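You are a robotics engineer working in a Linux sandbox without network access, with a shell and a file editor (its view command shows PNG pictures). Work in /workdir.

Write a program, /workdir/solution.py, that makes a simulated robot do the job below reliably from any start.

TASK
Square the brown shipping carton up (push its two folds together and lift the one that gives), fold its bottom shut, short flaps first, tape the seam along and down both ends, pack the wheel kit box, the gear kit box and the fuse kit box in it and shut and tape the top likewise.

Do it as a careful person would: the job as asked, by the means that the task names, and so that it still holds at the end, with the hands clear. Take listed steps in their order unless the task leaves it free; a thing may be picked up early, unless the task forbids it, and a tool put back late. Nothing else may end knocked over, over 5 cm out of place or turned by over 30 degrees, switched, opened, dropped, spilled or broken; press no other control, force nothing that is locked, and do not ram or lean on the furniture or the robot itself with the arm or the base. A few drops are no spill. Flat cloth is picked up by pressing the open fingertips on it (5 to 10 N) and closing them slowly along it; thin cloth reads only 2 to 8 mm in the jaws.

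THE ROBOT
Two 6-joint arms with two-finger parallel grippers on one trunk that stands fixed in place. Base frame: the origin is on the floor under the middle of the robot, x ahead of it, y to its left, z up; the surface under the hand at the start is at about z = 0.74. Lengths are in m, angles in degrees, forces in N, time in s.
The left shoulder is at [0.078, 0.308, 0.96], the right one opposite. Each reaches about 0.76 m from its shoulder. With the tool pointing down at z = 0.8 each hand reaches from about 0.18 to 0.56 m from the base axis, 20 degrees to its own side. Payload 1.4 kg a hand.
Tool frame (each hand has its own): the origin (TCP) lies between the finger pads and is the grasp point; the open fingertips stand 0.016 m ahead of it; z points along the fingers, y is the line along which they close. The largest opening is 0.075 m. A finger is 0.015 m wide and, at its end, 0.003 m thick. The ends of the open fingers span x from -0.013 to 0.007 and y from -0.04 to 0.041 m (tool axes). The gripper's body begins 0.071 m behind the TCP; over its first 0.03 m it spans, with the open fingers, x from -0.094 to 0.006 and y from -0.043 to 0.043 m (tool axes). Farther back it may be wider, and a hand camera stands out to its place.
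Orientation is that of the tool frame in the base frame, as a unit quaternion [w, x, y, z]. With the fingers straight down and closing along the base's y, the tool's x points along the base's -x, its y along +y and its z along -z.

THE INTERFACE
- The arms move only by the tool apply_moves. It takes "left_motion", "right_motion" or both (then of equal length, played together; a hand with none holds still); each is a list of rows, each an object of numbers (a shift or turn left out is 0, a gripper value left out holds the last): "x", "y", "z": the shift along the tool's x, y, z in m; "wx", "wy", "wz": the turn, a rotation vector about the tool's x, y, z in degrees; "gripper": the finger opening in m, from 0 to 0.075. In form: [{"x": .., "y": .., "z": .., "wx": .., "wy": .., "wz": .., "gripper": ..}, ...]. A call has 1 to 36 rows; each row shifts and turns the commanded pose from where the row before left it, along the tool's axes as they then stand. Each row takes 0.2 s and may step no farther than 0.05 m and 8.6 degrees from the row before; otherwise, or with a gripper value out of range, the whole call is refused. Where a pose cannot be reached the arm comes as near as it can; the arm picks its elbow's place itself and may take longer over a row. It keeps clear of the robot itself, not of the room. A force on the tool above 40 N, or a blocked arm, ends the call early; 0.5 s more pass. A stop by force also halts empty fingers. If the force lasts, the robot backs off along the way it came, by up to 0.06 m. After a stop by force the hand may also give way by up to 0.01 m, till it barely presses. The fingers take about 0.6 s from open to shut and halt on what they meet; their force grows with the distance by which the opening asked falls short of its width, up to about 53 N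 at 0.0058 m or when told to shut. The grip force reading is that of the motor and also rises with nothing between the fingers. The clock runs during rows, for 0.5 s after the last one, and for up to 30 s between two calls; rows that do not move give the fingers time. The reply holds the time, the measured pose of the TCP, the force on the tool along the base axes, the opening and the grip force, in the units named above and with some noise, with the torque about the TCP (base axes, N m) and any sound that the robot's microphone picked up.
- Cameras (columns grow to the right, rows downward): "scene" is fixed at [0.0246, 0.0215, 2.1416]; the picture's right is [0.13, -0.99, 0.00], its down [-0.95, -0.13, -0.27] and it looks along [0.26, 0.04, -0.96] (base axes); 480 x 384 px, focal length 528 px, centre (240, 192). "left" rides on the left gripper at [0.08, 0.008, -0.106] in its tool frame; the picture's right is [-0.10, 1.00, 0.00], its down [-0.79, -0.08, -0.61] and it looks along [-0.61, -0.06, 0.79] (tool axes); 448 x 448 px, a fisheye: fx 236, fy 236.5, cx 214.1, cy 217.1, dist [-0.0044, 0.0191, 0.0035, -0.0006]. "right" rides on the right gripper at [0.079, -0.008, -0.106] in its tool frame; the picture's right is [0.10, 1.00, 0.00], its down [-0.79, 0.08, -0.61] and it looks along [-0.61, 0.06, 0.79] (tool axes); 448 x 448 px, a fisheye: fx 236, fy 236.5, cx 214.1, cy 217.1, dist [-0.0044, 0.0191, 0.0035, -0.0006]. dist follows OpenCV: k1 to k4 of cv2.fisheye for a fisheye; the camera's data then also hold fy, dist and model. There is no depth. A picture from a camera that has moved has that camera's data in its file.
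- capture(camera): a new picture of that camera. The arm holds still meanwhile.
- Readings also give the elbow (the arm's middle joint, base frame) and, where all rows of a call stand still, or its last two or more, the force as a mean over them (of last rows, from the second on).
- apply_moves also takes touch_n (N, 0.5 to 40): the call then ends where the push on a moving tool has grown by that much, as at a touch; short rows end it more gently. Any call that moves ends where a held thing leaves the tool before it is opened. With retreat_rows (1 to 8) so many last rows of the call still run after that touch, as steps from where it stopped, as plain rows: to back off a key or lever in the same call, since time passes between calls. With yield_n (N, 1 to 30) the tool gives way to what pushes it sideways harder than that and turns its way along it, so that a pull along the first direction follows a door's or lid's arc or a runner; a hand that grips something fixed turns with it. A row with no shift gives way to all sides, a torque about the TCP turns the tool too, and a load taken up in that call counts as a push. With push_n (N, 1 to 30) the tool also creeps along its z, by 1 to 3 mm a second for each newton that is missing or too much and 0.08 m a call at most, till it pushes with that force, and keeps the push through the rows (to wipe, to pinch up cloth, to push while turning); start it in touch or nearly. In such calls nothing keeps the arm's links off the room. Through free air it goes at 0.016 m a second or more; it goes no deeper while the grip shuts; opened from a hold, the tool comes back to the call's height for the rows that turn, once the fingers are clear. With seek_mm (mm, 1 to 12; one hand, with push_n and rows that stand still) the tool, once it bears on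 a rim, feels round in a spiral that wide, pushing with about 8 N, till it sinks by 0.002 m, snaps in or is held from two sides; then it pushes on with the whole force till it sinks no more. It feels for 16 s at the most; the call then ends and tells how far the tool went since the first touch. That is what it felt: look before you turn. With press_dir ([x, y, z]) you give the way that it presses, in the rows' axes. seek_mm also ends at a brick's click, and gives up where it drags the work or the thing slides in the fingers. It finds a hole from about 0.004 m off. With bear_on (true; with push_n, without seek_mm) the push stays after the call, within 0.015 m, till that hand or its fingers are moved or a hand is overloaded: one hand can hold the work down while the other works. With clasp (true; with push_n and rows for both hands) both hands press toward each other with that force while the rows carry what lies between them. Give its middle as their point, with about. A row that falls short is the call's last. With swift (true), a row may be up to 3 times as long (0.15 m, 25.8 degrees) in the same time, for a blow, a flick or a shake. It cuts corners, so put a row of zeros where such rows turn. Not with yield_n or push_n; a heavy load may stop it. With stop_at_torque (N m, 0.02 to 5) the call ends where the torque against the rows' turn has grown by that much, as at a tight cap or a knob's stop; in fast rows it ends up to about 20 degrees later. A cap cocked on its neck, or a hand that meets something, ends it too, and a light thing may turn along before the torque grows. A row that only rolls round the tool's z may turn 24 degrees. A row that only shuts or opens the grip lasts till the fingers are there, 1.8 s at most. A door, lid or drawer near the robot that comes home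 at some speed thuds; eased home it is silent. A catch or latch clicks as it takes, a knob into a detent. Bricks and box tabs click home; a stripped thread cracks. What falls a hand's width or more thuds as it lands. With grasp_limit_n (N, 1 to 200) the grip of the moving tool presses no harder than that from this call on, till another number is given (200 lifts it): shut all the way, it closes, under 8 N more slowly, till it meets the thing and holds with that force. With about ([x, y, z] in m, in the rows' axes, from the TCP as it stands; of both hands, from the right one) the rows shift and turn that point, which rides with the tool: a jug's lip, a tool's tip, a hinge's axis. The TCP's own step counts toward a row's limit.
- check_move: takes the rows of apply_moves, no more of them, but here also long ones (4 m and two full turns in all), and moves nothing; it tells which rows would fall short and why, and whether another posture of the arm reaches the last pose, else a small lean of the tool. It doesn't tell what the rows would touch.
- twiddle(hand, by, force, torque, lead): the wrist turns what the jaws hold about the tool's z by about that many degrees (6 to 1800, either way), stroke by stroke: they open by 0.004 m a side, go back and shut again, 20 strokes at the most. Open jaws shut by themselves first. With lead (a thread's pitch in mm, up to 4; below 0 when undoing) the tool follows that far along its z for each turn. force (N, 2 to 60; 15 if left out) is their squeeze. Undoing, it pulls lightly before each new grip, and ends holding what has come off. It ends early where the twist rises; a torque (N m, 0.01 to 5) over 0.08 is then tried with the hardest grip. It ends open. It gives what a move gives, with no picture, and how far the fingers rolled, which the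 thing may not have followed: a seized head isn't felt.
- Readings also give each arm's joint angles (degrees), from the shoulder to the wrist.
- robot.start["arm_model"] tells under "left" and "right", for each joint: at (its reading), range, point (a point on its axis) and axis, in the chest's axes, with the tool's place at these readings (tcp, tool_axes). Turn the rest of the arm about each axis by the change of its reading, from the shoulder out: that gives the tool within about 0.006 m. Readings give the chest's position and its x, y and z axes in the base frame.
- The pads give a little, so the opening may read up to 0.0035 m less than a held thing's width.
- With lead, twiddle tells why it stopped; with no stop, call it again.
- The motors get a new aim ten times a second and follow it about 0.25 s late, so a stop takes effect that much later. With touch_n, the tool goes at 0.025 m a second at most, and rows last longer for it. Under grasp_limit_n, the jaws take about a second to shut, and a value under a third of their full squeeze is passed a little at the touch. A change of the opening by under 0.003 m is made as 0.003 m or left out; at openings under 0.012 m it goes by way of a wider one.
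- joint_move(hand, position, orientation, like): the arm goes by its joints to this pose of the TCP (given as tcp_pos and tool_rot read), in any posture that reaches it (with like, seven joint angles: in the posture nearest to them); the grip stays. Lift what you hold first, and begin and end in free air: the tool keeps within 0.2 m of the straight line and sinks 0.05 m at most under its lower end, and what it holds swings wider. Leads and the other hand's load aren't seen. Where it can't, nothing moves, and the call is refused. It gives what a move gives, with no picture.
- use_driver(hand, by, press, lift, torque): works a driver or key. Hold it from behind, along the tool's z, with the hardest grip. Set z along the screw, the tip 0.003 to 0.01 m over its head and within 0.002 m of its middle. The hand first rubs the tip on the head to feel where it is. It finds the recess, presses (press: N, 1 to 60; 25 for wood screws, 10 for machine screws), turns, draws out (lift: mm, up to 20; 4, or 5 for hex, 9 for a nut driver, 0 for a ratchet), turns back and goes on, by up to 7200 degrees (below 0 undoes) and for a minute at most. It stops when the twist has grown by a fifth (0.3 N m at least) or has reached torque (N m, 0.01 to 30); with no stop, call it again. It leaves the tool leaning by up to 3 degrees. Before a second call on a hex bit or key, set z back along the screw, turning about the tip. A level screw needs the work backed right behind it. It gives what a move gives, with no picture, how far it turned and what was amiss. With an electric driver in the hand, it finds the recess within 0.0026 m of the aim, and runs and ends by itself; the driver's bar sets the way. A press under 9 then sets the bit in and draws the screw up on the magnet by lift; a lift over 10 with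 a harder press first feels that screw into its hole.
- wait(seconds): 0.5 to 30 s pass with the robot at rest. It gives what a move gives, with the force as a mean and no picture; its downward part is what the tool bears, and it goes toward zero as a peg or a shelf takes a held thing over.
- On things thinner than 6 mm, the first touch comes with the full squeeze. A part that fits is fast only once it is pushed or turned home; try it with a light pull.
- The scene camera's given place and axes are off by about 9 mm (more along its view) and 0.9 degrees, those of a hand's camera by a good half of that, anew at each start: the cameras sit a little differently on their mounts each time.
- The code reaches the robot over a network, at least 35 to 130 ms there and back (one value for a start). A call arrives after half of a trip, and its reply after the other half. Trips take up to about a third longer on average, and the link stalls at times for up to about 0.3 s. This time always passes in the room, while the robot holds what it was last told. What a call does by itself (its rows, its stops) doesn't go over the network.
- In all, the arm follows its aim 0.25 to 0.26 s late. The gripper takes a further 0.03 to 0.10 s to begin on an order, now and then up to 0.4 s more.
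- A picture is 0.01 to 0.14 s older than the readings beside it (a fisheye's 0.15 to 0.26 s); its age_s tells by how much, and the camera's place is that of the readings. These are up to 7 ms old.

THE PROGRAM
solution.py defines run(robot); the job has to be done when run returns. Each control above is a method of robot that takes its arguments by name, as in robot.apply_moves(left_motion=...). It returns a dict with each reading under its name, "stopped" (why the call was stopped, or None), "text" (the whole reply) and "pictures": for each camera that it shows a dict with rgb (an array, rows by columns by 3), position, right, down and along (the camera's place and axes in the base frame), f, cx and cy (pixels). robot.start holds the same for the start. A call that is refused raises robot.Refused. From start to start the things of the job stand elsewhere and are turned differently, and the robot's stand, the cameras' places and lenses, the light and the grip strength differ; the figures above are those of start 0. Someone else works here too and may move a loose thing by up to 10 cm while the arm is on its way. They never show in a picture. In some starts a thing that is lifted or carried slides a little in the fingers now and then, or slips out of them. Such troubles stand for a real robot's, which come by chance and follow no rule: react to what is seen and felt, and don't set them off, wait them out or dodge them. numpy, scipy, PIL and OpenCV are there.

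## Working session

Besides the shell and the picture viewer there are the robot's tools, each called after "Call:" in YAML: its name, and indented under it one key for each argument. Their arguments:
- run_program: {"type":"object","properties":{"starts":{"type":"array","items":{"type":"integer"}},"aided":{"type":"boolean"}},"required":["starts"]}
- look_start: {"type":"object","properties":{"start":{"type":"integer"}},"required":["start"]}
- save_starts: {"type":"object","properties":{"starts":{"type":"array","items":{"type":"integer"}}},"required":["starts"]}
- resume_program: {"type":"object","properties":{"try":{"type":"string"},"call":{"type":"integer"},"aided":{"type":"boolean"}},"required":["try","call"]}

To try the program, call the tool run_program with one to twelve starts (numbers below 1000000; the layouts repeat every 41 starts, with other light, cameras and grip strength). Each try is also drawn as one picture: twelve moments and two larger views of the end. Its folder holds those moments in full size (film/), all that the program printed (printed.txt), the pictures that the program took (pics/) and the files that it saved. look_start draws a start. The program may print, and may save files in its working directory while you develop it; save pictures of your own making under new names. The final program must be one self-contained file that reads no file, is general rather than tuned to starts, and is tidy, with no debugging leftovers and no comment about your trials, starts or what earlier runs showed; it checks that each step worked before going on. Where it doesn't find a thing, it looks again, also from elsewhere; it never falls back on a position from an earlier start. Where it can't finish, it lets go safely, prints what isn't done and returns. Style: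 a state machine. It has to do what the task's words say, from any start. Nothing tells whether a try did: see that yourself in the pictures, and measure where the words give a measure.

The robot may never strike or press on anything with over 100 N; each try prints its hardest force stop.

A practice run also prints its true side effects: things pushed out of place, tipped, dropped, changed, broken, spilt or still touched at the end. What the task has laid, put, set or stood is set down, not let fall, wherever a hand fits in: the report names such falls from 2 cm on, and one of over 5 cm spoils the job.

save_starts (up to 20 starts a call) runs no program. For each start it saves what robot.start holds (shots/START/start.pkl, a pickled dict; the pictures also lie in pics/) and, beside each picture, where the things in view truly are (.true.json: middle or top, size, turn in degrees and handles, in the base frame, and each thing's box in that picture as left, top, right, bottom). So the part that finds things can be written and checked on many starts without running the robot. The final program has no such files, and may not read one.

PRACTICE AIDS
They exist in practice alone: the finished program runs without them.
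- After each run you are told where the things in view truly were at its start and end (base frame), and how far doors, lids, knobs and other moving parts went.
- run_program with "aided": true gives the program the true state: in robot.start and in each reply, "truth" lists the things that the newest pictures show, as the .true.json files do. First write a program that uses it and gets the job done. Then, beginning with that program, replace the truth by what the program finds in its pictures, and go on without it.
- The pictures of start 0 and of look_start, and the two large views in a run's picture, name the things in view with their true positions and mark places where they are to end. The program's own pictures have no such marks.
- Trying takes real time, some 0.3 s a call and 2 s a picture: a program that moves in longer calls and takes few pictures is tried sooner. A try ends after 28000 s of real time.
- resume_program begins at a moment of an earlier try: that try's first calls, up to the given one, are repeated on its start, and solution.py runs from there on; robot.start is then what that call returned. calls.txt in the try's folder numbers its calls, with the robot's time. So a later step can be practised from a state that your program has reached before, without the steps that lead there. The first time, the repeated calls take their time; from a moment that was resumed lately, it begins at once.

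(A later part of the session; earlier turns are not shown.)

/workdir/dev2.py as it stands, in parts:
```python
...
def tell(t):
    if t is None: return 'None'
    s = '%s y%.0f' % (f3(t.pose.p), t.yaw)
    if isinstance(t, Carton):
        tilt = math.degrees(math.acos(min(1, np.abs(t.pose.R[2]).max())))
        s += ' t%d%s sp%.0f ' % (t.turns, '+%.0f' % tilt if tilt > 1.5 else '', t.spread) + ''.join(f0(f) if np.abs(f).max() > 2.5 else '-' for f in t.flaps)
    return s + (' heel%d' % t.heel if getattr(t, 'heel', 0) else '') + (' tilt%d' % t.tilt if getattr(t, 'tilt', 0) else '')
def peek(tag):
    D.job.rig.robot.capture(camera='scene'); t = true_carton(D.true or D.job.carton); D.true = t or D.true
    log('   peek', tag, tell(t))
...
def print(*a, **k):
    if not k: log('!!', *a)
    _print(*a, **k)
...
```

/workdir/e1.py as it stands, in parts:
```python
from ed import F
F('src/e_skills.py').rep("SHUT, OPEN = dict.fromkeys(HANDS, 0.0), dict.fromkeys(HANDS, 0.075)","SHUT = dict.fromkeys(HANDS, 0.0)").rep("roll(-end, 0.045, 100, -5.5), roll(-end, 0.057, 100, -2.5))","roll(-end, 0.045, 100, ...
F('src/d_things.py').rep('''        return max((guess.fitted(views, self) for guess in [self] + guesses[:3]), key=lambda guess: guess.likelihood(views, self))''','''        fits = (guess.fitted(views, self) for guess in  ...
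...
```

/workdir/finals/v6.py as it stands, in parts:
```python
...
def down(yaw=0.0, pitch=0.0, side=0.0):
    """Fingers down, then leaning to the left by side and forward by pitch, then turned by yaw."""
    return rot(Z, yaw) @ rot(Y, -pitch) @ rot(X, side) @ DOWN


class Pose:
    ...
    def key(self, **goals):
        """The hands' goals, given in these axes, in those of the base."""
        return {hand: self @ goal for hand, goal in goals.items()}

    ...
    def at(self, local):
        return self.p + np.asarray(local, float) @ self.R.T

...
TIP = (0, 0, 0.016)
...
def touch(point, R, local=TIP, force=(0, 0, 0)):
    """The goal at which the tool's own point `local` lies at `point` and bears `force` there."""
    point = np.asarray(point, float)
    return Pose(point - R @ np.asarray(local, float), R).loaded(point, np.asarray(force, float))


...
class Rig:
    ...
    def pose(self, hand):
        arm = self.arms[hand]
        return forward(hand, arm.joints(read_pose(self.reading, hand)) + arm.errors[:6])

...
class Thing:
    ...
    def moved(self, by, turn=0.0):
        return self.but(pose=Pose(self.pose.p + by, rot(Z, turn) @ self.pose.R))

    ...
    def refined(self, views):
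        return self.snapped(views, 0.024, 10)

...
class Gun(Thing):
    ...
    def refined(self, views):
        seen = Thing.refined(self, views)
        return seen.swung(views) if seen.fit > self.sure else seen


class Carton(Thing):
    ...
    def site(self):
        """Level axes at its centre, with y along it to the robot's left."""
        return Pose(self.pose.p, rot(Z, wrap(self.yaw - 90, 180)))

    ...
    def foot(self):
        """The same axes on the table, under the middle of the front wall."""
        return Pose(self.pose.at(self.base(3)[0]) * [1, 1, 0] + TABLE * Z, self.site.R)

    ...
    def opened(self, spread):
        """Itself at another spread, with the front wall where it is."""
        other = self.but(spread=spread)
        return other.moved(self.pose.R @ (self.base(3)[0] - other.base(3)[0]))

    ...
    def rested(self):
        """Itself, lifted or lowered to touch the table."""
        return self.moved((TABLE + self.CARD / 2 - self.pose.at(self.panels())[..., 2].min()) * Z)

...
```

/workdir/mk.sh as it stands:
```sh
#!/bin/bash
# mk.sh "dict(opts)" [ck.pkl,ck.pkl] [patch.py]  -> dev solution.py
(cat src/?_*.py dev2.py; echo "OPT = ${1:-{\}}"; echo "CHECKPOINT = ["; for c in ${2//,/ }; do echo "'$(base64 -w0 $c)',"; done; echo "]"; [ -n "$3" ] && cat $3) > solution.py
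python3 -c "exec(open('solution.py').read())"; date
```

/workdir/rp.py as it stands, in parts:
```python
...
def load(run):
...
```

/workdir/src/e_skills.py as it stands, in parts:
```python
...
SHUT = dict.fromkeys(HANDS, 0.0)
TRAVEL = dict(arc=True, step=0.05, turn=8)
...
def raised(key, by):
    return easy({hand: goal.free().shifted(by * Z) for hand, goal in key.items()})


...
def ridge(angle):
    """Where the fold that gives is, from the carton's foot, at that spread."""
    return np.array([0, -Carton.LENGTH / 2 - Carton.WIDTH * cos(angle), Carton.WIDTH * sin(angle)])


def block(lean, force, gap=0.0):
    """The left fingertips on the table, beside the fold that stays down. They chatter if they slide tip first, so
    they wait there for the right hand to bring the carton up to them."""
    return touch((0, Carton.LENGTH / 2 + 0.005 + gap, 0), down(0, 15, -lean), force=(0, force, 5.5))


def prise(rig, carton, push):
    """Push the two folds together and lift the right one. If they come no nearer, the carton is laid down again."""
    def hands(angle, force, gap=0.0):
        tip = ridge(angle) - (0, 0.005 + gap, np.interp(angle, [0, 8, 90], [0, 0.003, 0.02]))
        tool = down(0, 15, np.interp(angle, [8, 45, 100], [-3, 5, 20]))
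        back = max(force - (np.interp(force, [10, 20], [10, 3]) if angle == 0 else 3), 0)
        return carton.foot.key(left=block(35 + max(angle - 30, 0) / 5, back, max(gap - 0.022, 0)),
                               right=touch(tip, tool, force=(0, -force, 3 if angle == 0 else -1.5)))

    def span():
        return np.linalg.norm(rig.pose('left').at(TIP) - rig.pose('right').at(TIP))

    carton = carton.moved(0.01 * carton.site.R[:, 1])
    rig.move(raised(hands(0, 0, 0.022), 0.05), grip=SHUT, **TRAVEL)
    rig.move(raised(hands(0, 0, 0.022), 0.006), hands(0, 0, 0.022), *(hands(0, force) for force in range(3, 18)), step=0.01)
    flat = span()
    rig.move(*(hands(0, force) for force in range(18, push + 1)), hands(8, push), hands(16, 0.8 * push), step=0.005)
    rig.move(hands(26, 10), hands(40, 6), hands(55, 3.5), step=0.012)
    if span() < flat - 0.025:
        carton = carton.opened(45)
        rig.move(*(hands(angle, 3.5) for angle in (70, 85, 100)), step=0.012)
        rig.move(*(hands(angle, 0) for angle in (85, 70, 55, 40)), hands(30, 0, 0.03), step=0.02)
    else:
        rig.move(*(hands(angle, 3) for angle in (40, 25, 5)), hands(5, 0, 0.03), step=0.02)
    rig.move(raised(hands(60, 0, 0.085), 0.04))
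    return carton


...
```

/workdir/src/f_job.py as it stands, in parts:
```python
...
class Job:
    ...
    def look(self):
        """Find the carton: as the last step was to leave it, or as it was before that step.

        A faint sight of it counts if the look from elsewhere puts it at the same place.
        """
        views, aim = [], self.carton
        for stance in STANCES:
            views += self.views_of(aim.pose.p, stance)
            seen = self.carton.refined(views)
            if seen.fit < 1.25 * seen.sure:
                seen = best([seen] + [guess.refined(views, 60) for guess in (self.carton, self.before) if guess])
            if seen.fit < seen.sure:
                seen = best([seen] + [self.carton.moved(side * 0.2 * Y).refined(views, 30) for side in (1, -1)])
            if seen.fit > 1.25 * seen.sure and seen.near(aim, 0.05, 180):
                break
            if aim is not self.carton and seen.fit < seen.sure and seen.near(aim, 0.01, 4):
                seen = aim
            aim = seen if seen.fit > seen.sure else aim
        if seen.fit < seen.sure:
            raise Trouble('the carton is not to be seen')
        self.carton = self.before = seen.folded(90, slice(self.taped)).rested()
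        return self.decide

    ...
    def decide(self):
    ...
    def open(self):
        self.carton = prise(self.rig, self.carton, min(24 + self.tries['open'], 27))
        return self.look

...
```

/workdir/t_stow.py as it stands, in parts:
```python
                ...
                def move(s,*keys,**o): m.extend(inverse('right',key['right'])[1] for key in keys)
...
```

```bash
cd /workdir && cp finals/v6.py solution.py; cut -c1-150 runs/099_start266/log.txt; F=$(grep -l "prise:" runs/*/log.txt | tail -4 | head -3); echo $F; for f in $F; do grep "prise" $f | head -14 | cut -c1-130; echo; done
```

```text
  . #25 views_of:1 l p[0.426 -0.118 0.993] e[3 -10 10] er[-2 -2 0] F[3 -2 3] ff[0 0 0] g75
  . #25 views_of:1 r p[0.365 -0.307 1.006] e[1 -3 0] er[0 0 0] F[5 -1 4] ff[0 0 0] g75
  r car [0.488 -0.267 0.742] y91 t0 sp2 -- e[-13 9] 1 fit0.43
== lay #27 t44
  . #28 drag:6 l p[0.471 -0.101 0.796] e[0 1 4] er[0 0 0] F[1 -1 4] ff[0 0 0] g0
  . #28 drag:6 r p[0.473 -0.411 0.790] e[-4 2 -1] er[0 1 0] F[-8 2 0] ff[0 0 0] g0
  . #29 drag:7 l p[0.403 -0.059 0.747] e[10 -10 5] er[-3 -2 0] F[6 -6 6] ff[3 -2 6] g0
  . #29 drag:7 r p[0.411 -0.367 0.750] e[24 -8 8] er[-1 -5 0] F[7 -4 9] ff[3 -2 6] g0
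  . #30 drag:8 l p[0.397 -0.049 0.799] e[4 0 -3] er[0 0 1] F[0 1 -2] ff[0 0 0] g0
  . #30 drag:8 r p[0.391 -0.362 0.800] e[4 -3 -1] er[0 -1 0] F[0 0 -2] ff[0 0 0] g0
  . #31 views_of:1 l p[0.353 -0.090 1.013] e[-2 -2 9] er[-1 0 0] F[-5 7 -4] ff[0 0 0] g75
  . #31 views_of:1 r p[0.287 -0.269 1.008] e[-1 0 3] er[0 0 0] F[0 -2 -3] ff[0 0 0] g75
  r car [0.422 -0.222 0.743] y90 t0 sp2 -- e[-12 5] 1 fit0.47
== lay #33 t58
  . #34 drag:6 l p[0.403 -0.061 0.795] e[-5 2 4] er[1 1 -1] F[0 0 2] ff[0 0 0] g0
  . #34 drag:6 r p[0.407 -0.370 0.796] e[-5 3 5] er[0 1 1] F[-5 2 0] ff[0 0 0] g0
  . #35 drag:7 l p[0.400 -0.059 0.745] e[8 -10 4] er[-2 -2 1] F[7 -7 8] ff[3 -2 6] g0
  . #35 drag:7 r p[0.407 -0.366 0.750] e[18 -7 8] er[-1 -4 0] F[7 -4 10] ff[3 -2 6] g0
  . #36 drag:8 l p[0.394 -0.050 0.797] e[3 -1 -4] er[0 0 1] F[0 0 -2] ff[0 0 0] g0
  . #36 drag:8 r p[0.391 -0.361 0.801] e[3 -2 -1] er[-1 -1 0] F[-1 1 -2] ff[0 0 0] g0
  . #37 views_of:1 l p[0.353 -0.090 1.004] e[-2 -1 0] er[0 0 0] F[-2 2 -5] ff[0 0 0] g75
  . #37 views_of:1 r p[0.288 -0.268 1.007] e[0 2 2] er[0 -1 0] F[0 -2 -3] ff[0 0 0] g75
  r car [0.410 -0.212 0.743] y89 t0 sp2 -- e[-12 5] 1 fit0.43
== open #39 t70
  . #40 prise:13 l p[0.392 -0.001 0.776] e[-6 6 -10] er[2 2 -1] F[6 -3 -2] ff[0 0 0] g0
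  . #40 prise:13 r p[0.389 -0.403 0.780] e[-9 6 -6] er[0 2 0] F[1 0 2] ff[0 0 0] g0
  . #41 prise:14 l p[0.393 -0.012 0.738] e[-6 -5 2] er[1 0 0] F[-3 14 3] ff[0 12 6] g0
  . #41 prise:14 r p[0.400 -0.395 0.738] e[2 -8 2] er[-3 0 0] F[-2 -20 9] ff[0 -17 3] g0
   peek prise:14 [0.411 -0.206 0.743] y89 t0 sp2 --
  . #43 prise:16 l p[0.390 -0.010 0.736] e[-8 -3 0] er[1 1 -1] F[-1 15 6] ff[0 17 6] g0
  . #43 prise:16 r p[0.399 -0.388 0.774] e[1 -6 1] er[-3 0 0] F[1 -17 -2] ff[0 -20 -2] g0
   peek prise:16 [0.410 -0.201 0.761] y89 t0+5 sp2 --
  . #45 prise:17 l p[0.393 -0.007 0.737] e[-5 1 1] er[0 1 0] F[-1 0 9] ff[0 0 6] g0
  . #45 prise:17 r p[0.413 -0.356 0.856] e[15 -33 10] er[-7 -3 -2] F[0 -10 0] ff[0 -3 -2] g0
   peek prise:17 [0.418 -0.186 0.802] y91 t0+19 sp2 --
  . #47 prise:23 l p[0.395 -0.006 0.738] e[-4 -7 2] er[-1 1 -1] F[3 -4 4] ff[0 0 6] g0
  . #47 prise:23 r p[0.403 -0.420 0.751] e[5 -4 3] er[0 -1 0] F[-5 2 2] ff[0 0 -2] g0
  . #48 prise:24 l p[0.399 0.056 0.772] e[1 1 -4] er[1 0 1] F[4 -1 -3] ff[0 0 0] g0
  . #48 prise:24 r p[0.405 -0.401 0.887] e[7 -4 -5] er[-1 -1 0] F[1 1 -3] ff[0 0 0] g0
  . #49 views_of:1 l p[0.360 -0.086 1.009] e[-1 -4 4] er[0 -1 0] F[-6 6 -6] ff[0 0 0] g75
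  . #49 views_of:1 r p[0.296 -0.266 1.007] e[-1 -2 2] er[0 0 0] F[4 -2 2] ff[0 0 0] g75
  r car [0.411 -0.197 0.743] y88 t0 sp2 -- e[-13 6] 1 fit0.40
== open #51 t95
== end #51 t95
runs/078_start161/log.txt runs/078_start163/log.txt runs/078_start176/log.txt
  . #40 prise:13 l p[0.391 0.045 0.782] e[-8 7 -4] er[2 1 -1] F[0 0 2] ff[0 0 0] g0
  . #40 prise:13 r p[0.398 -0.360 0.782] e[-5 3 -4] er[0 1 1] F[1 0 2] ff[0 0 0] g0
  . #41 prise:14 l p[0.394 0.043 0.736] e[-5 5 0] er[1 1 0] F[-3 16 6] ff[0 12 6] g0
  . #41 prise:14 r p[0.404 -0.344 0.739] e[1 -3 3] er[-2 0 0] F[-1 -18 11] ff[0 -17 3] g0
  . #42 prise:16 l p[0.392 0.042 0.735] e[-7 4 -1] er[1 2 0] F[-1 18 10] ff[0 17 6] g0
  . #42 prise:16 r p[0.403 -0.336 0.776] e[0 -1 3] er[-2 0 0] F[0 -16 0] ff[0 -20 -2] g0
  . #43 prise:17 l p[0.394 0.038 0.739] e[-5 0 3] er[-1 1 0] F[-2 3 12] ff[0 0 6] g0
  . #43 prise:17 r p[0.408 -0.284 0.851] e[6 -6 5] er[-1 -1 0] F[-1 -5 -1] ff[0 -3 -2] g0
  . #44 prise:20 l p[0.394 0.038 0.739] e[-5 -1 3] er[-1 1 0] F[0 3 11] ff[0 0 6] g0
  . #44 prise:20 r p[0.406 -0.155 0.872] e[5 11 9] er[2 -1 1] F[-4 -3 0] ff[0 -3 -2] g0
  . #45 prise:21 l p[0.396 0.038 0.741] e[-3 -8 5] er[-3 1 -1] F[2 -3 3] ff[0 0 6] g0
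  . #45 prise:21 r p[0.407 -0.353 0.804] e[4 -1 1] er[0 -1 0] F[0 1 3] ff[0 0 -2] g0
  . #46 prise:24 l p[0.399 0.102 0.773] e[1 1 -3] er[1 0 1] F[4 -2 -3] ff[0 0 0] g0
  . #46 prise:24 r p[0.407 -0.355 0.890] e[4 -3 -2] er[0 -1 0] F[0 1 -3] ff[0 0 0] g0

  . #34 prise:13 l p[0.391 0.090 0.782] e[-3 3 -4] er[1 1 0] F[1 -1 2] ff[0 0 0] g0
  . #34 prise:13 r p[0.389 -0.318 0.786] e[-4 -2 0] er[0 1 0] F[2 1 3] ff[0 0 0] g0
  . #35 prise:14 l p[0.392 0.090 0.736] e[-2 3 0] er[1 1 0] F[-4 15 4] ff[0 12 6] g0
  . #35 prise:14 r p[0.392 -0.291 0.739] e[-1 3 3] er[-1 0 0] F[-7 -16 6] ff[0 -17 3] g0
  . #36 prise:16 l p[0.391 0.087 0.736] e[-3 1 0] er[1 1 0] F[0 15 6] ff[0 17 6] g0
  . #36 prise:16 r p[0.391 -0.283 0.776] e[-3 5 3] er[-1 1 1] F[-3 -15 -1] ff[0 -20 -2] g0
  . #37 prise:17 l p[0.390 0.085 0.738] e[-3 -1 2] er[-1 1 0] F[0 1 10] ff[0 0 6] g0
  . #37 prise:17 r p[0.400 -0.232 0.851] e[6 -2 4] er[-1 -1 0] F[0 -4 -3] ff[0 -3 -2] g0
  . #38 prise:20 l p[0.390 0.085 0.738] e[-4 -1 2] er[-1 1 0] F[-3 2 10] ff[0 0 6] g0
  . #38 prise:20 r p[0.396 -0.107 0.875] e[3 11 11] er[2 -1 1] F[-7 -4 0] ff[0 -3 -2] g0
  . #39 prise:21 l p[0.392 0.086 0.740] e[-2 -8 4] er[-3 0 -1] F[2 -2 2] ff[0 0 6] g0
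  . #39 prise:21 r p[0.396 -0.304 0.807] e[2 -1 4] er[0 -1 0] F[1 1 3] ff[0 0 -2] g0
  . #40 prise:24 l p[0.399 0.150 0.774] e[5 1 -2] er[1 0 1] F[-1 -1 -4] ff[0 0 0] g0
  . #40 prise:24 r p[0.398 -0.306 0.891] e[4 -2 -1] er[-1 -1 0] F[0 2 -2] ff[0 0 0] g0

  . #34 prise:13 l p[0.368 0.078 0.781] e[-7 5 -5] er[2 2 -1] F[0 0 2] ff[0 0 0] g0
  . #34 prise:13 r p[0.399 -0.328 0.786] e[-5 0 0] er[0 1 1] F[0 0 2] ff[0 0 0] g0
  . #35 prise:14 l p[0.367 0.078 0.734] e[-9 5 -2] er[1 2 0] F[-6 17 4] ff[-1 12 6] g0
  . #35 prise:14 r p[0.403 -0.309 0.739] e[1 -3 3] er[-2 0 0] F[2 -17 9] ff[1 -17 3] g0
  . #36 prise:16 l p[0.365 0.077 0.734] e[-10 3 -2] er[1 2 0] F[-2 18 9] ff[-1 17 6] g0
  . #36 prise:16 r p[0.404 -0.301 0.778] e[2 -1 5] er[-2 0 0] F[2 -15 -1] ff[1 -20 -2] g0
  . #37 prise:17 l p[0.368 0.073 0.737] e[-7 0 1] er[-1 2 0] F[-2 3 12] ff[0 0 6] g0
  . #37 prise:17 r p[0.404 -0.245 0.853] e[7 -3 7] er[-1 -2 0] F[-1 -6 -3] ff[0 -3 -2] g0
  . #38 prise:20 l p[0.368 0.073 0.737] e[-8 0 1] er[-1 2 0] F[-1 2 12] ff[0 0 6] g0
  . #38 prise:20 r p[0.394 -0.120 0.875] e[4 10 11] er[2 -2 1] F[-5 -4 1] ff[0 -3 -2] g0
  . #39 prise:21 l p[0.370 0.074 0.738] e[-5 -8 2] er[-3 1 -1] F[1 -2 1] ff[0 0 6] g0
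  . #39 prise:21 r p[0.408 -0.316 0.808] e[5 -1 4] er[0 -1 0] F[2 1 3] ff[0 0 -2] g0
  . #40 prise:24 l p[0.373 0.137 0.773] e[2 1 -3] er[1 0 1] F[4 0 -3] ff[0 0 0] g0
  . #40 prise:24 r p[0.409 -0.317 0.891] e[6 -1 -1] er[-1 -1 0] F[0 1 -2] ff[0 0 0] g0
```

```bash
cd /workdir && tail -2 runs/099_start266/calls.txt; ls runs/099_start266/*.pkl; cat > pt/pr1.py <<'E'
def prise(rig, carton, push):
    def hands(angle, force, gap=0.0):
        tip = ridge(angle) - (0, 0.005 + gap, np.interp(angle, [0, 8, 90], [0, 0.003, 0.02]))
        tool = down(0, 15, np.interp(angle, [8, 45, 100], [-3, 5, 20]))
        back = max(force - (np.interp(force, [10, 20], [10, 3]) if angle == 0 else 3), 0)
        return carton.foot.key(left=block(35 + max(angle - 30, 0) / 5, back, max(gap - 0.022, 0)),
                               right=touch(tip, tool, force=(0, -force, 3 if angle == 0 else -1.5)))
    def span():
        return np.linalg.norm(rig.pose('left').at(TIP) - rig.pose('right').at(TIP))
    carton = carton.moved(0.01 * carton.site.R[:, 1])
    rig.move(raised(hands(0, 0, 0.022), 0.05), grip=SHUT, **TRAVEL)
    rig.move(raised(hands(0, 0, 0.022), 0.006), hands(0, 0, 0.022), *(hands(0, force) for force in range(3, 18)), step=0.01)
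    rig.move(*(hands(0, force) for force in range(18, 25 + 1)), hands(5, 25), step=0.005, rest=4)
    peek('f25')
    flat = span()
    for f in (27, 29, 31, 33, 35):
        rig.move(hands(5, f), step=0.005, rest=4)
        peek('f%d span %.4f' % (f, span()))
        if span() < flat - 0.006: break
    rig.move(hands(8, f), hands(16, 0.8 * f), step=0.005)
    peek('16')
    rig.move(hands(26, 10), hands(40, 6), hands(55, 3.5), step=0.012)
    peek('55')
    rig.move(*(hands(angle, 3) for angle in (40, 25, 5)), hands(5, 0, 0.03), step=0.02)
    rig.move(raised(hands(60, 0, 0.085), 0.04))
    return carton
E
./mk.sh "dict(stop=\"state in ('square','look') and job.rig.robot.n>52\")" runs/099_start266/ck_51.pkl pt/pr1.py
```

```text
50 95.1 s capture
51 95.3 s capture
runs/099_start266/ck_24.pkl
runs/099_start266/ck_27.pkl
runs/099_start266/ck_30.pkl
runs/099_start266/ck_33.pkl
runs/099_start266/ck_36.pkl
runs/099_start266/ck_39.pkl
runs/099_start266/ck_48.pkl
runs/099_start266/ck_51.pkl
runs/099_start266/looks.pkl
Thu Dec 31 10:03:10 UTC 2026
```

Call:
resume_program:
  try: "099_start266"
  call: 51
  aided: true

```text
start 266: the program ran to its end; ended at 120 s after 13 calls; force stops 0; side effects: none; picture: runs/100_start266/film.png
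truly, at the start (base frame, m): brown shipping carton middle [0.486, -0.192, 0.742], turned -89.0 degrees; wheel kit box middle [0.475, 0.185, 0.765], turned -90.0 degrees; brown shipping carton inside top [0.441, -0.193, 0.818], turned -89.0 degrees; gear kit box middle [0.567, 0.185, 0.768], turned -90.0 degrees; fuse kit box middle [0.387, 0.185, 0.762], turned -90.0 degrees; oak board middle [0.4, 0.44, 0.865], turned -90.0 degrees; battery lead middle [0.494, 0.623, 0.854], turned -90.0 degrees; battery lead middle [0.53, 0.623, 0.854], turned -90.0 degrees; sanding block middle [0.56, 0.4, 0.865], turned -90.0 degrees; brown shipping carton left bottom flap middle [0.4, -0.159, 0.748], turned to 0.0 degrees (shut 90.0, open 0.0); brown shipping carton front bottom flap middle [0.397, -0.194, 0.742], turned to 0.0 degrees (shut 90.0, open 0.0); brown shipping carton back bottom flap middle [0.401, -0.344, 0.751], turned to 0.0 degrees (shut 90.0, open 0.0); brown shipping carton left wall middle [0.485, -0.157, 0.748], turned to 2.0 degrees (shut 90.0, open 0.0); wax tin middle [0.7, 0.39, 0.862], turned -90.0 degrees; heat gun switch middle [0.71, 0.58, 0.9], turned to -7.0 degrees (shut -7.0, open 7.0); brown shipping carton back wall middle [0.49, -0.342, 0.751], turned to 178.0 degrees (shut 90.0, open 0.0)
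truly, at the end (base frame, m): brown shipping carton middle [0.417, -0.105, 0.742], turned -93.0 degrees; wheel kit box middle [0.475, 0.185, 0.765], turned -90.0 degrees; brown shipping carton inside top [0.372, -0.103, 0.818], turned -93.0 degrees; gear kit box middle [0.567, 0.185, 0.768], turned -90.0 degrees; fuse kit box middle [0.387, 0.185, 0.762], turned -90.0 degrees; brown shipping carton left wall middle [0.419, -0.07, 0.748], turned to 2.0 degrees (shut 90.0, open 0.0); brown shipping carton left bottom flap middle [0.334, -0.066, 0.748], turned to 0.1 degrees (shut 90.0, open 0.0); brown shipping carton back wall middle [0.41, -0.255, 0.751], turned to 178.0 degrees (shut 90.0, open 0.0); brown shipping carton back bottom flap middle [0.321, -0.251, 0.751], turned to 0.1 degrees (shut 90.0, open 0.0); brown shipping carton left top flap middle [0.503, -0.074, 0.748], turned to 0.1 degrees (shut 90.0, open 0.0); brown shipping carton front bottom flap middle [0.328, -0.101, 0.742], turned to 0.0 degrees (shut 90.0, open 0.0); brown shipping carton back top flap middle [0.499, -0.259, 0.751], turned to 0.1 degrees (shut 90.0, open 0.0); order board middle [0.475, 0.185, 0.744], turned -90.0 degrees; brown shipping carton front top flap middle [0.506, -0.109, 0.742], turned to 0.0 degrees (shut 90.0, open 0.0); red tape gun middle [0.508, -0.516, 0.769], turned 5.0 degrees; carton leaflet middle [0.749, 0.04, 0.873], turned -88.0 degrees
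truly, parts that move: brown shipping carton left bottom flap turns from 90 (shut) to 0 (open) degrees: 0 at the start, 0 to 0.1 on the way, 0.1 at the end; brown shipping carton front bottom flap turns from 90 (shut) to 0 (open) degrees: 0 at the start, 0 to 0 on the way, 0 at the end; brown shipping carton back bottom flap turns from 90 (shut) to 0 (open) degrees: 0 at the start, 0 to 0.1 on the way, 0.1 at the end; brown shipping carton left wall turns from 90 (shut) to 0 (open) degrees: 2 at the start, 2 to 6.1 on the way, 2 at the end; heat gun switch turns from -7 (shut) to 7 (open) degrees: -7 at the start, -7 to -7 on the way, -7 at the end; brown shipping carton back wall turns from 90 (shut) to 0 (open) degrees: 178 at the start, 173.9 to 178 on the way, 178 at the end; brown shipping carton right bottom flap turns from 90 (shut) to 0 (open) degrees: -0 at the start, -0.1 to -0 on the way, -0.1 at the end; brown shipping carton right wall turns from 90 (shut) to 0 (open) degrees: 2 at the start, 2 to 2 on the way, 2 at the end
open: stopped in row 4 (right hand): the arm was blocked; the commanded pose is now the measured one
```

```bash
cd /workdir && cp finals/v6.py solution.py; cut -c1-150 $(ls -d runs/1*_start266 | tail -1)/log.txt
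```

```text
== open #51 t95
  . #52 prise:10 l p[0.396 0.012 0.777] e[-7 4 -9] er[2 1 0] F[6 -3 -3] ff[0 0 0] g0
  . #52 prise:10 r p[0.388 -0.389 0.783] e[-5 4 -3] er[0 1 0] F[1 1 3] ff[0 0 0] g0
  . #53 prise:11 l p[0.399 0.011 0.735] e[-4 2 -1] er[1 0 0] F[-2 14 3] ff[0 12 6] g0
  . #53 prise:11 r p[0.394 -0.372 0.738] e[1 -1 2] er[-1 0 0] F[-1 -20 9] ff[0 -17 3] g0
  . #54 prise:12 l p[0.400 0.014 0.734] e[-4 5 -2] er[2 0 1] F[-3 25 3] ff[1 22 6] g0
  . #54 prise:12 r p[0.394 -0.374 0.749] e[1 -4 2] er[-2 0 0] F[-3 -28 -2] ff[-1 -25 -2] g0
   peek f25 [0.413 -0.182 0.748] y88 t0 sp6 --
  . #56 prise:16 l p[0.400 0.014 0.733] e[-4 5 -3] er[3 1 1] F[-4 29 3] ff[1 24 6] g0
  . #56 prise:16 r p[0.395 -0.375 0.749] e[1 -5 2] er[-3 0 0] F[-1 -31 -2] ff[-1 -27 -2] g0
   peek f27 span 0.3895 [0.413 -0.182 0.748] y88 t0 sp6 --
  . #58 prise:16 l p[0.400 0.015 0.733] e[-4 6 -3] er[3 1 1] F[-3 30 2] ff[1 26 6] g0
  . #58 prise:16 r p[0.395 -0.376 0.749] e[1 -6 2] er[-3 0 0] F[-1 -31 1] ff[-1 -29 -2] g0
   peek f29 span 0.3916 [0.413 -0.182 0.748] y88 t0 sp6 --
   >> #60 stopped in row 4 (right hand): the arm was blocked; the commanded pose is now the measured one
  . #60 prise:16 l p[0.398 0.006 0.738] e[-6 -3 2] er[0 1 0] F[1 4 0] ff[1 28 6] g0
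  . #60 prise:16 r p[0.393 -0.359 0.748] e[0 12 1] er[2 0 0] F[0 -4 0] ff[-1 -31 -2] g0
!! open: stopped in row 4 (right hand): the arm was blocked; the commanded pose is now the measured one
== recover #60 t113
  . #61 withdraw:6 l p[0.397 0.024 0.896] e[3 -2 2] er[-1 -2 0] F[0 0 -4] ff[0 0 0] g0
  . #62 withdraw:6 r p[0.390 -0.356 0.908] e[4 2 0] er[1 -1 0] F[0 0 -3] ff[0 0 0] g0
== end #64 t120
```

```bash
cd /workdir && export OMP_NUM_THREADS=1; python - <<'E'
def sub(f,a,b):
    s=open(f).read(); assert s.count(a)==1,(f,a); open(f,'w').write(s.replace(a,b))
sub('src/e_skills.py','''    """Push the two folds together and lift the right one. If they come no nearer, the carton is laid down again."""
''','''    """Push the two folds together and lift the right one. If they come no nearer, the carton is laid down again.

    The push has hardly any leverage on flat creases, so it is kept up for a while with the fold barely lifted.
    """
''')
sub('src/e_skills.py','''    rig.move(*(hands(0, force) for force in range(18, push + 1)), hands(8, push), hands(16, 0.8 * push), step=0.005)
''','''    rig.move(*(hands(0, force) for force in range(18, push + 1)), hands(5, push), step=0.005, rest=4)
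    rig.move(hands(8, push), hands(16, 0.8 * push), step=0.005)
''')
sub('src/f_job.py','''        views, aim = [], self.carton
''','''        views, aim, guesses = [], self.carton, dict.fromkeys((self.carton, self.before or self.carton))
''')
sub('src/f_job.py','''[guess.refined(views, 60) for guess in (self.carton, self.before) if guess])''','''[guess.refined(views, 60) for guess in guesses])''')
sub('src/f_job.py','''[self.carton.moved(side * 0.2 * Y).refined(views, 30) for side in (1, -1)])''','''[guess.moved(side * 0.2 * Y).refined(views, 30) for guess in guesses for side in (1, -1)])''')
E
cat > t_266b.py <<'E'
exec(open('rp.py').read())
job,view=load('097_start266')
vs=[view(n) for n in ('116_left','117_right')]; b=job.carton.moved(np.array([0.391,-0.2,0.7425])-job.carton.pose.p).refined(vs).rested()
job.before=b; job.carton=b.moved(0.01*Y).opened(45)
for pairs in ([('128_left','129_right'),('132_left','133_right')],[('198_left','199_right'),('202_left','203_right')]):
    job.before=b; job.carton=b.moved(0.01*Y).opened(45)
    q=list(pairs); job.views_of=lambda *a,**k:[view(n) for n in q.pop(0)]
    try: job.look(); print(tell(job.carton),job.carton.fit,len(q),job.decide().__name__)
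    except Trouble as t: print(t)
E
(timeout 200 python t_266b.py > /tmp/t266b.txt 2>&1 &) ; ./mk.sh "dict(stop=\"state=='fold_short'\", peek='prise:(19|2[0-1])')" runs/099_start266/ck_39.pkl
```

```text
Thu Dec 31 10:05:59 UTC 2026
```

Call:
resume_program:
  try: "099_start266"
  call: 39
  aided: true

```text
start 266: the program ran to its end; ended at 263 s after 84 calls; force stops 1, the hardest at 40 N; side effects: none; picture: runs/101_start266/film.png
truly, at the start (base frame, m): brown shipping carton middle [0.486, -0.192, 0.742], turned -89.0 degrees; wheel kit box middle [0.475, 0.185, 0.765], turned -90.0 degrees; brown shipping carton inside top [0.441, -0.193, 0.818], turned -89.0 degrees; gear kit box middle [0.567, 0.185, 0.768], turned -90.0 degrees; fuse kit box middle [0.387, 0.185, 0.762], turned -90.0 degrees; oak board middle [0.4, 0.44, 0.865], turned -90.0 degrees; battery lead middle [0.494, 0.623, 0.854], turned -90.0 degrees; battery lead middle [0.53, 0.623, 0.854], turned -90.0 degrees; sanding block middle [0.56, 0.4, 0.865], turned -90.0 degrees; brown shipping carton left bottom flap middle [0.4, -0.159, 0.748], turned to 0.0 degrees (shut 90.0, open 0.0); brown shipping carton front bottom flap middle [0.397, -0.194, 0.742], turned to 0.0 degrees (shut 90.0, open 0.0); brown shipping carton back bottom flap middle [0.401, -0.344, 0.751], turned to 0.0 degrees (shut 90.0, open 0.0); brown shipping carton left wall middle [0.485, -0.157, 0.748], turned to 2.0 degrees (shut 90.0, open 0.0); wax tin middle [0.7, 0.39, 0.862], turned -90.0 degrees; heat gun switch middle [0.71, 0.58, 0.9], turned to -7.0 degrees (shut -7.0, open 7.0); brown shipping carton back wall middle [0.49, -0.342, 0.751], turned to 178.0 degrees (shut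 90.0, open 0.0)
truly, at the end (base frame, m): brown shipping carton middle [0.295, -0.053, 0.866], turned -85.0 degrees; wheel kit box middle [0.475, 0.185, 0.765], turned -90.0 degrees; brown shipping carton inside top [0.372, -0.046, 0.911], turned -85.0 degrees; gear kit box middle [0.567, 0.185, 0.768], turned -90.0 degrees; fuse kit box middle [0.387, 0.185, 0.762], turned -90.0 degrees; brown shipping carton left bottom flap middle [0.362, 0.059, 0.951], turned to 0.1 degrees (shut 90.0, open 0.0); brown shipping carton right bottom flap middle [0.382, -0.164, 0.951], turned to 0.1 degrees (shut 90.0, open 0.0); brown shipping carton front bottom flap middle [0.295, -0.053, 0.955], turned to 0.0 degrees (shut 90.0, open 0.0); brown shipping carton back bottom flap middle [0.449, -0.052, 0.955], turned to 0.3 degrees (shut 90.0, open 0.0); brown shipping carton left wall middle [0.362, 0.059, 0.866], turned to 84.7 degrees (shut 90.0, open 0.0); brown shipping carton right wall middle [0.382, -0.164, 0.866], turned to 84.7 degrees (shut 90.0, open 0.0); brown shipping carton back wall middle [0.449, -0.052, 0.866], turned to 95.3 degrees (shut 90.0, open 0.0); brown shipping carton left top flap middle [0.362, 0.059, 0.782], turned to 0.1 degrees (shut 90.0, open 0.0); brown shipping carton right top flap middle [0.382, -0.164, 0.782], turned to 0.1 degrees (shut 90.0, open 0.0); brown shipping carton front top flap middle [0.296, -0.053, 0.778], turned to 0.3 degrees (shut 90.0, open 0.0); brown shipping carton back top flap middle [0.448, -0.052, 0.778], turned to 1.5 degrees (shut 90.0, open 0.0)
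truly, parts that move: brown shipping carton left bottom flap turns from 90 (shut) to 0 (open) degrees: 0 at the start, 0 to 0.1 on the way, 0.1 at the end; brown shipping carton front bottom flap turns from 90 (shut) to 0 (open) degrees: 0 at the start, 0 to 0 on the way, 0 at the end; brown shipping carton back bottom flap turns from 90 (shut) to 0 (open) degrees: 0 at the start, 0 to 0.3 on the way, 0.3 at the end; brown shipping carton left wall turns from 90 (shut) to 0 (open) degrees: 2 at the start, 2 to 135 on the way, 84.7 at the end; heat gun switch turns from -7 (shut) to 7 (open) degrees: -7 at the start, -7 to -7 on the way, -7 at the end; brown shipping carton back wall turns from 90 (shut) to 0 (open) degrees: 178 at the start, 45 to 178 on the way, 95.3 at the end; brown shipping carton right bottom flap turns from 90 (shut) to 0 (open) degrees: -0 at the start, -0 to 0.1 on the way, 0.1 at the end; brown shipping carton right wall turns from 90 (shut) to 0 (open) degrees: 2 at the start, 2 to 135 on the way, 84.7 at the end
open: stopped in row 9 (right hand): the force on the tool passed its limit at 40 N (the readings are from after the stop); the commanded pose is now the measured one
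```

```bash
cd /workdir && cp finals/v6.py solution.py; cat /tmp/t266b.txt; grep -v "views_of\|tumble:" $(ls -d runs/1*_start266 | tail -1)/log.txt | cut -c1-130
```

```text
[0.384 -0.071 0.742] y82 t0 sp2 -- 0.2257496034039898 0 lay
[0.384 -0.070 0.742] y82 t0 sp2 -- 0.22224098198503622 0 lay
== open #39 t70
  . #40 prise:16 l p[0.391 -0.000 0.775] e[-8 7 -11] er[2 2 -1] F[6 -3 -3] ff[0 0 0] g0
  . #40 prise:16 r p[0.389 -0.403 0.780] e[-9 6 -6] er[0 1 0] F[1 0 2] ff[0 0 0] g0
  . #41 prise:17 l p[0.392 -0.014 0.739] e[-7 -7 3] er[0 0 -1] F[-5 14 3] ff[0 12 6] g0
  . #41 prise:17 r p[0.399 -0.398 0.738] e[1 -11 2] er[-3 0 -1] F[-2 -21 9] ff[0 -17 3] g0
   >> #42 stopped in row 9 (right hand): the force on the tool passed its limit at 40 N (the readings are from after the stop); th
  . #42 prise:19 l p[0.376 -0.098 0.792] e[-22 -90 56] er[-16 -3 -10] F[0 0 0] ff[0 22 6] g0
  . #42 prise:19 r p[0.385 -0.296 0.738] e[-13 90 -9] er[18 2 3] F[0 2 1] ff[0 -25 -2] g0
!! open: stopped in row 9 (right hand): the force on the tool passed its limit at 40 N (the readings are from after the stop); the
== recover #42 t81
  . #43 withdraw:6 l p[0.379 -0.068 0.939] e[4 0 -3] er[0 -1 0] F[-1 -2 -3] ff[0 0 0] g0
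  . #44 withdraw:6 r p[0.385 -0.309 0.898] e[5 -2 1] er[-2 -2 1] F[0 1 -3] ff[0 0 0] g0
  r car [0.414 -0.095 0.742] y84 t0 sp2 -- e[-16 6] 1 fit0.38
  r car [0.414 -0.095 0.742] y84 t0 sp2 -- e[-14 7] 0 fit0.41
== lay #52 t96
  . #53 drag:6 l p[0.409 0.065 0.793] e[2 -1 2] er[0 0 0] F[-6 4 -1] ff[0 0 0] g0
  . #53 drag:6 r p[0.389 -0.243 0.793] e[-3 0 2] er[0 1 2] F[0 0 2] ff[0 0 0] g0
  . #54 drag:7 l p[0.380 -0.048 0.745] e[-2 1 3] er[1 0 0] F[-4 10 9] ff[1 3 6] g0
  . #54 drag:7 r p[0.415 -0.357 0.749] e[18 2 8] er[1 -3 0] F[-4 5 10] ff[0 3 6] g0
  . #55 drag:8 l p[0.387 -0.047 0.798] e[4 2 -3] er[1 -1 0] F[-1 -1 -2] ff[0 0 0] g0
  . #55 drag:8 r p[0.403 -0.356 0.801] e[5 3 -1] er[0 -1 0] F[-1 -1 -4] ff[0 0 0] g0
  r car [0.412 -0.206 0.742] y93 t0 sp2 -- e[-12 5] 1 fit0.41
== open #58 t111
  . #59 prise:16 l p[0.383 0.004 0.779] e[-5 5 -7] er[1 1 0] F[6 -3 -2] ff[0 0 0] g0
  . #59 prise:16 r p[0.409 -0.405 0.786] e[-3 -2 0] er[0 1 0] F[-1 2 3] ff[0 0 0] g0
  . #60 prise:17 l p[0.381 -0.004 0.737] e[-7 -3 1] er[1 0 -1] F[-4 15 3] ff[-1 12 6] g0
  . #60 prise:17 r p[0.414 -0.387 0.738] e[3 -6 2] er[-2 -1 0] F[-1 -19 8] ff[1 -17 3] g0
  . #61 prise:19 l p[0.383 -0.000 0.736] e[-5 1 0] er[2 0 0] F[-4 26 4] ff[-1 23 6] g0
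  . #61 prise:19 r p[0.417 -0.390 0.750] e[6 -10 3] er[-3 -1 0] F[0 -27 -3] ff[2 -26 -2] g0
   peek prise:19 [0.413 -0.197 0.748] y93 t0+2 sp2 --
  . #63 prise:20 l p[0.379 -0.002 0.734] e[-8 -1 -2] er[1 1 -1] F[-1 14 8] ff[-1 18 6] g0
  . #63 prise:20 r p[0.414 -0.380 0.774] e[3 -6 2] er[-3 0 0] F[0 -18 -1] ff[1 -21 -2] g0
   peek prise:20 [0.411 -0.194 0.761] y92 t0+6 sp2 --
  . #65 prise:21 l p[0.384 -0.002 0.737] e[-4 -1 1] er[-1 1 -1] F[-1 1 8] ff[0 0 6] g0
  . #65 prise:21 r p[0.426 -0.349 0.857] e[19 -32 11] er[-7 -4 -2] F[1 -10 -1] ff[0 -3 -2] g0
   peek prise:21 [0.419 -0.179 0.803] y95 t0+19 sp2 --
  . #67 prise:27 l p[0.386 -0.000 0.738] e[-1 -7 2] er[-1 0 -1] F[4 -4 3] ff[0 0 6] g0
  . #67 prise:27 r p[0.420 -0.412 0.754] e[7 -2 7] er[0 -1 0] F[-5 1 2] ff[0 0 -2] g0
  . #68 prise:28 l p[0.383 0.063 0.773] e[0 2 -3] er[1 0 0] F[5 -3 -3] ff[0 0 0] g0
  . #68 prise:28 r p[0.415 -0.392 0.891] e[3 -1 -1] er[0 0 0] F[0 2 -3] ff[0 0 0] g0
  r car [0.412 -0.190 0.743] y92 t0 sp2 -- e[-13 6] 1 fit0.41
== lay #71 t139
  . #72 drag:6 l p[0.389 -0.026 0.793] e[-5 3 1] er[1 1 -1] F[0 0 2] ff[0 0 0] g0
  . #72 drag:6 r p[0.394 -0.339 0.788] e[-8 0 -3] er[0 2 1] F[0 0 0] ff[0 0 0] g0
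  . #73 drag:7 l p[0.398 -0.046 0.748] e[4 3 7] er[0 -1 0] F[-4 12 8] ff[0 3 6] g0
  . #73 drag:7 r p[0.391 -0.359 0.747] e[5 0 6] er[0 -1 0] F[4 5 10] ff[2 3 6] g0
  . #74 drag:8 l p[0.397 -0.046 0.798] e[4 3 -3] er[0 -1 0] F[-1 0 -3] ff[0 0 0] g0
  . #74 drag:8 r p[0.390 -0.358 0.801] e[4 1 0] er[0 -1 0] F[0 -1 -4] ff[0 0 0] g0
  r car [0.408 -0.209 0.743] y89 t0 sp2 -- e[-12 4] 1 fit0.43
== open #77 t151
  . #78 prise:16 l p[0.387 0.005 0.774] e[-11 10 -12] er[3 2 -1] F[5 -3 -4] ff[0 0 0] g0
  . #78 prise:16 r p[0.389 -0.404 0.785] e[-6 3 -1] er[0 1 0] F[0 1 2] ff[0 0 0] g0
  . #79 prise:17 l p[0.391 -0.008 0.737] e[-6 -3 1] er[0 0 -1] F[-4 14 4] ff[0 12 6] g0
  . #79 prise:17 r p[0.396 -0.391 0.738] e[2 -7 2] er[-2 -1 0] F[0 -20 10] ff[0 -17 3] g0
  . #80 prise:19 l p[0.394 -0.005 0.737] e[-3 0 1] er[2 0 0] F[0 27 3] ff[0 24 6] g0
  . #80 prise:19 r p[0.400 -0.394 0.750] e[6 -10 3] er[-3 -1 0] F[-1 -28 -3] ff[0 -27 -2] g0
   peek prise:19 [0.410 -0.201 0.748] y89 t0+2 sp2 --
  . #82 prise:20 l p[0.392 -0.009 0.738] e[-6 -5 2] er[0 1 0] F[-1 16 9] ff[0 19 6] g0
  . #82 prise:20 r p[0.401 -0.386 0.778] e[6 -7 5] er[-3 -1 0] F[0 -19 -2] ff[0 -22 -2] g0
   peek prise:20 [0.410 -0.200 0.763] y89 t0+6 sp2 --
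  . #84 prise:21 l p[0.395 -0.005 0.740] e[-3 0 4] er[-1 1 -1] F[0 2 13] ff[0 0 6] g0
  . #84 prise:21 r p[0.410 -0.353 0.855] e[15 -32 9] er[-7 -3 -2] F[-1 -9 -2] ff[0 -3 -2] g0
   peek prise:21 [0.417 -0.182 0.802] y91 t0+19 sp2 --
  . #86 prise:27 l p[0.396 -0.001 0.738] e[-2 -5 2] er[-1 0 0] F[4 -4 2] ff[0 0 6] g0
  . #86 prise:27 r p[0.399 -0.416 0.752] e[5 -2 5] er[0 -1 0] F[-5 1 2] ff[0 0 -2] g0
  . #87 prise:28 l p[0.398 0.060 0.771] e[0 2 -5] er[1 0 0] F[4 -2 -3] ff[0 0 0] g0
  . #87 prise:28 r p[0.401 -0.399 0.890] e[6 -4 -2] er[-1 -1 0] F[0 0 -3] ff[0 0 0] g0
  r car [0.411 -0.195 0.743] y89 t0 sp2 -- e[-14 6] 1 fit0.40
== open #90 t178
  . #91 prise:16 l p[0.390 0.020 0.775] e[-9 9 -11] er[2 2 -1] F[4 -3 -4] ff[0 0 0] g0
  . #91 prise:16 r p[0.390 -0.389 0.786] e[-6 2 0] er[0 1 0] F[1 1 2] ff[0 0 0] g0
  . #92 prise:17 l p[0.393 0.017 0.735] e[-6 6 -1] er[2 1 0] F[-3 17 6] ff[0 12 6] g0
  . #92 prise:17 r p[0.397 -0.366 0.738] e[1 3 2] er[0 0 0] F[1 -17 8] ff[0 -17 3] g0
  . #93 prise:19 l p[0.393 0.021 0.732] e[-6 10 -4] er[3 1 1] F[-4 29 4] ff[0 24 6] g0
  . #93 prise:19 r p[0.398 -0.368 0.749] e[2 0 2] er[-1 0 0] F[0 -27 -2] ff[0 -27 -2] g0
   peek prise:19 [0.414 -0.175 0.748] y88 t0 sp6 --
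  . #95 prise:20 l p[0.391 0.016 0.734] e[-8 5 -2] er[2 1 0] F[-1 19 8] ff[0 19 6] g0
  . #95 prise:20 r p[0.397 -0.358 0.776] e[1 5 4] er[-1 0 1] F[-1 -15 0] ff[0 -22 -2] g0
   peek prise:20 [0.413 -0.173 0.762] y88 t0 sp17 --
  . #97 prise:21 l p[0.392 0.012 0.736] e[-7 1 0] er[0 2 0] F[-2 2 10] ff[0 0 6] g0
  . #97 prise:21 r p[0.401 -0.307 0.850] e[4 -3 3] er[-1 -1 0] F[-1 -4 -4] ff[0 -3 -2] g0
   peek prise:21 [0.415 -0.149 0.799] y88 t0 sp51 --
  . #99 prise:24 l p[0.392 0.013 0.736] e[-7 2 0] er[-1 1 0] F[0 2 11] ff[0 0 6] g0
  . #99 prise:24 r p[0.403 -0.183 0.874] e[6 9 10] er[2 -1 1] F[0 -2 4] ff[0 -3 -2] g0
  . #100 prise:25 l p[0.394 0.014 0.739] e[-5 -6 3] er[-2 1 -1] F[1 -2 2] ff[0 0 6] g0
  . #100 prise:25 r p[0.397 -0.380 0.807] e[1 -1 4] er[0 -1 0] F[-1 2 1] ff[0 0 -2] g0
  . #101 prise:28 l p[0.398 0.078 0.773] e[-2 3 -3] er[1 0 0] F[5 -2 -4] ff[0 0 0] g0
  . #101 prise:28 r p[0.396 -0.378 0.891] e[0 0 -1] er[0 0 0] F[-1 2 -3] ff[0 0 0] g0
  r car [0.416 -0.160 0.790] y89 t0 sp41 -- e[-13 7] 1 s1 f[0 0 0 0] fit0.38
== square #104 t209
  . #105 square:12 l p[0.397 0.030 0.789] e[-7 5 -7] er[2 1 0] F[1 0 3] ff[0 0 0] g0
  . #105 square:12 r p[0.395 -0.307 0.895] e[-3 0 -3] er[0 0 0] F[2 1 2] ff[0 0 0] g60
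  . #106 square:13 l p[0.396 0.027 0.736] e[-8 2 0] er[0 1 -1] F[-1 3 9] ff[0 1 6] g0
  . #106 square:13 r p[0.398 -0.134 0.873] e[-2 10 0] er[2 0 1] F[-1 0 10] ff[0 -3 7] g60
  . #107 square:15 l p[0.408 0.163 0.896] e[3 -1 0] er[-1 -1 0] F[0 -1 -2] ff[0 0 0] g0
  . #108 square:17 r p[0.395 -0.094 0.837] e[-5 1 2] er[1 1 1] F[1 -4 13] ff[0 -2 6] g60
  . #110 square:19 r p[0.398 -0.186 0.881] e[-1 1 0] er[1 0 0] F[1 1 -3] ff[0 0 0] g60
  . #111 square:20 r p[0.402 -0.216 0.930] e[3 0 -1] er[0 -1 0] F[1 1 -3] ff[0 0 0] g60
  r car [0.416 -0.097 0.815] y89 t0 sp91 -- e[-13 6] 1 s-0 f[0 0 0 0] fit0.37
== tumble #114 t240
  r car [0.372 -0.052 0.862] y95 t1 sp85 -- e[-14 4] 1 s2 f[2 -3 0 4] fit0.34
== fold_short #123 t262
== end #123 t262
```

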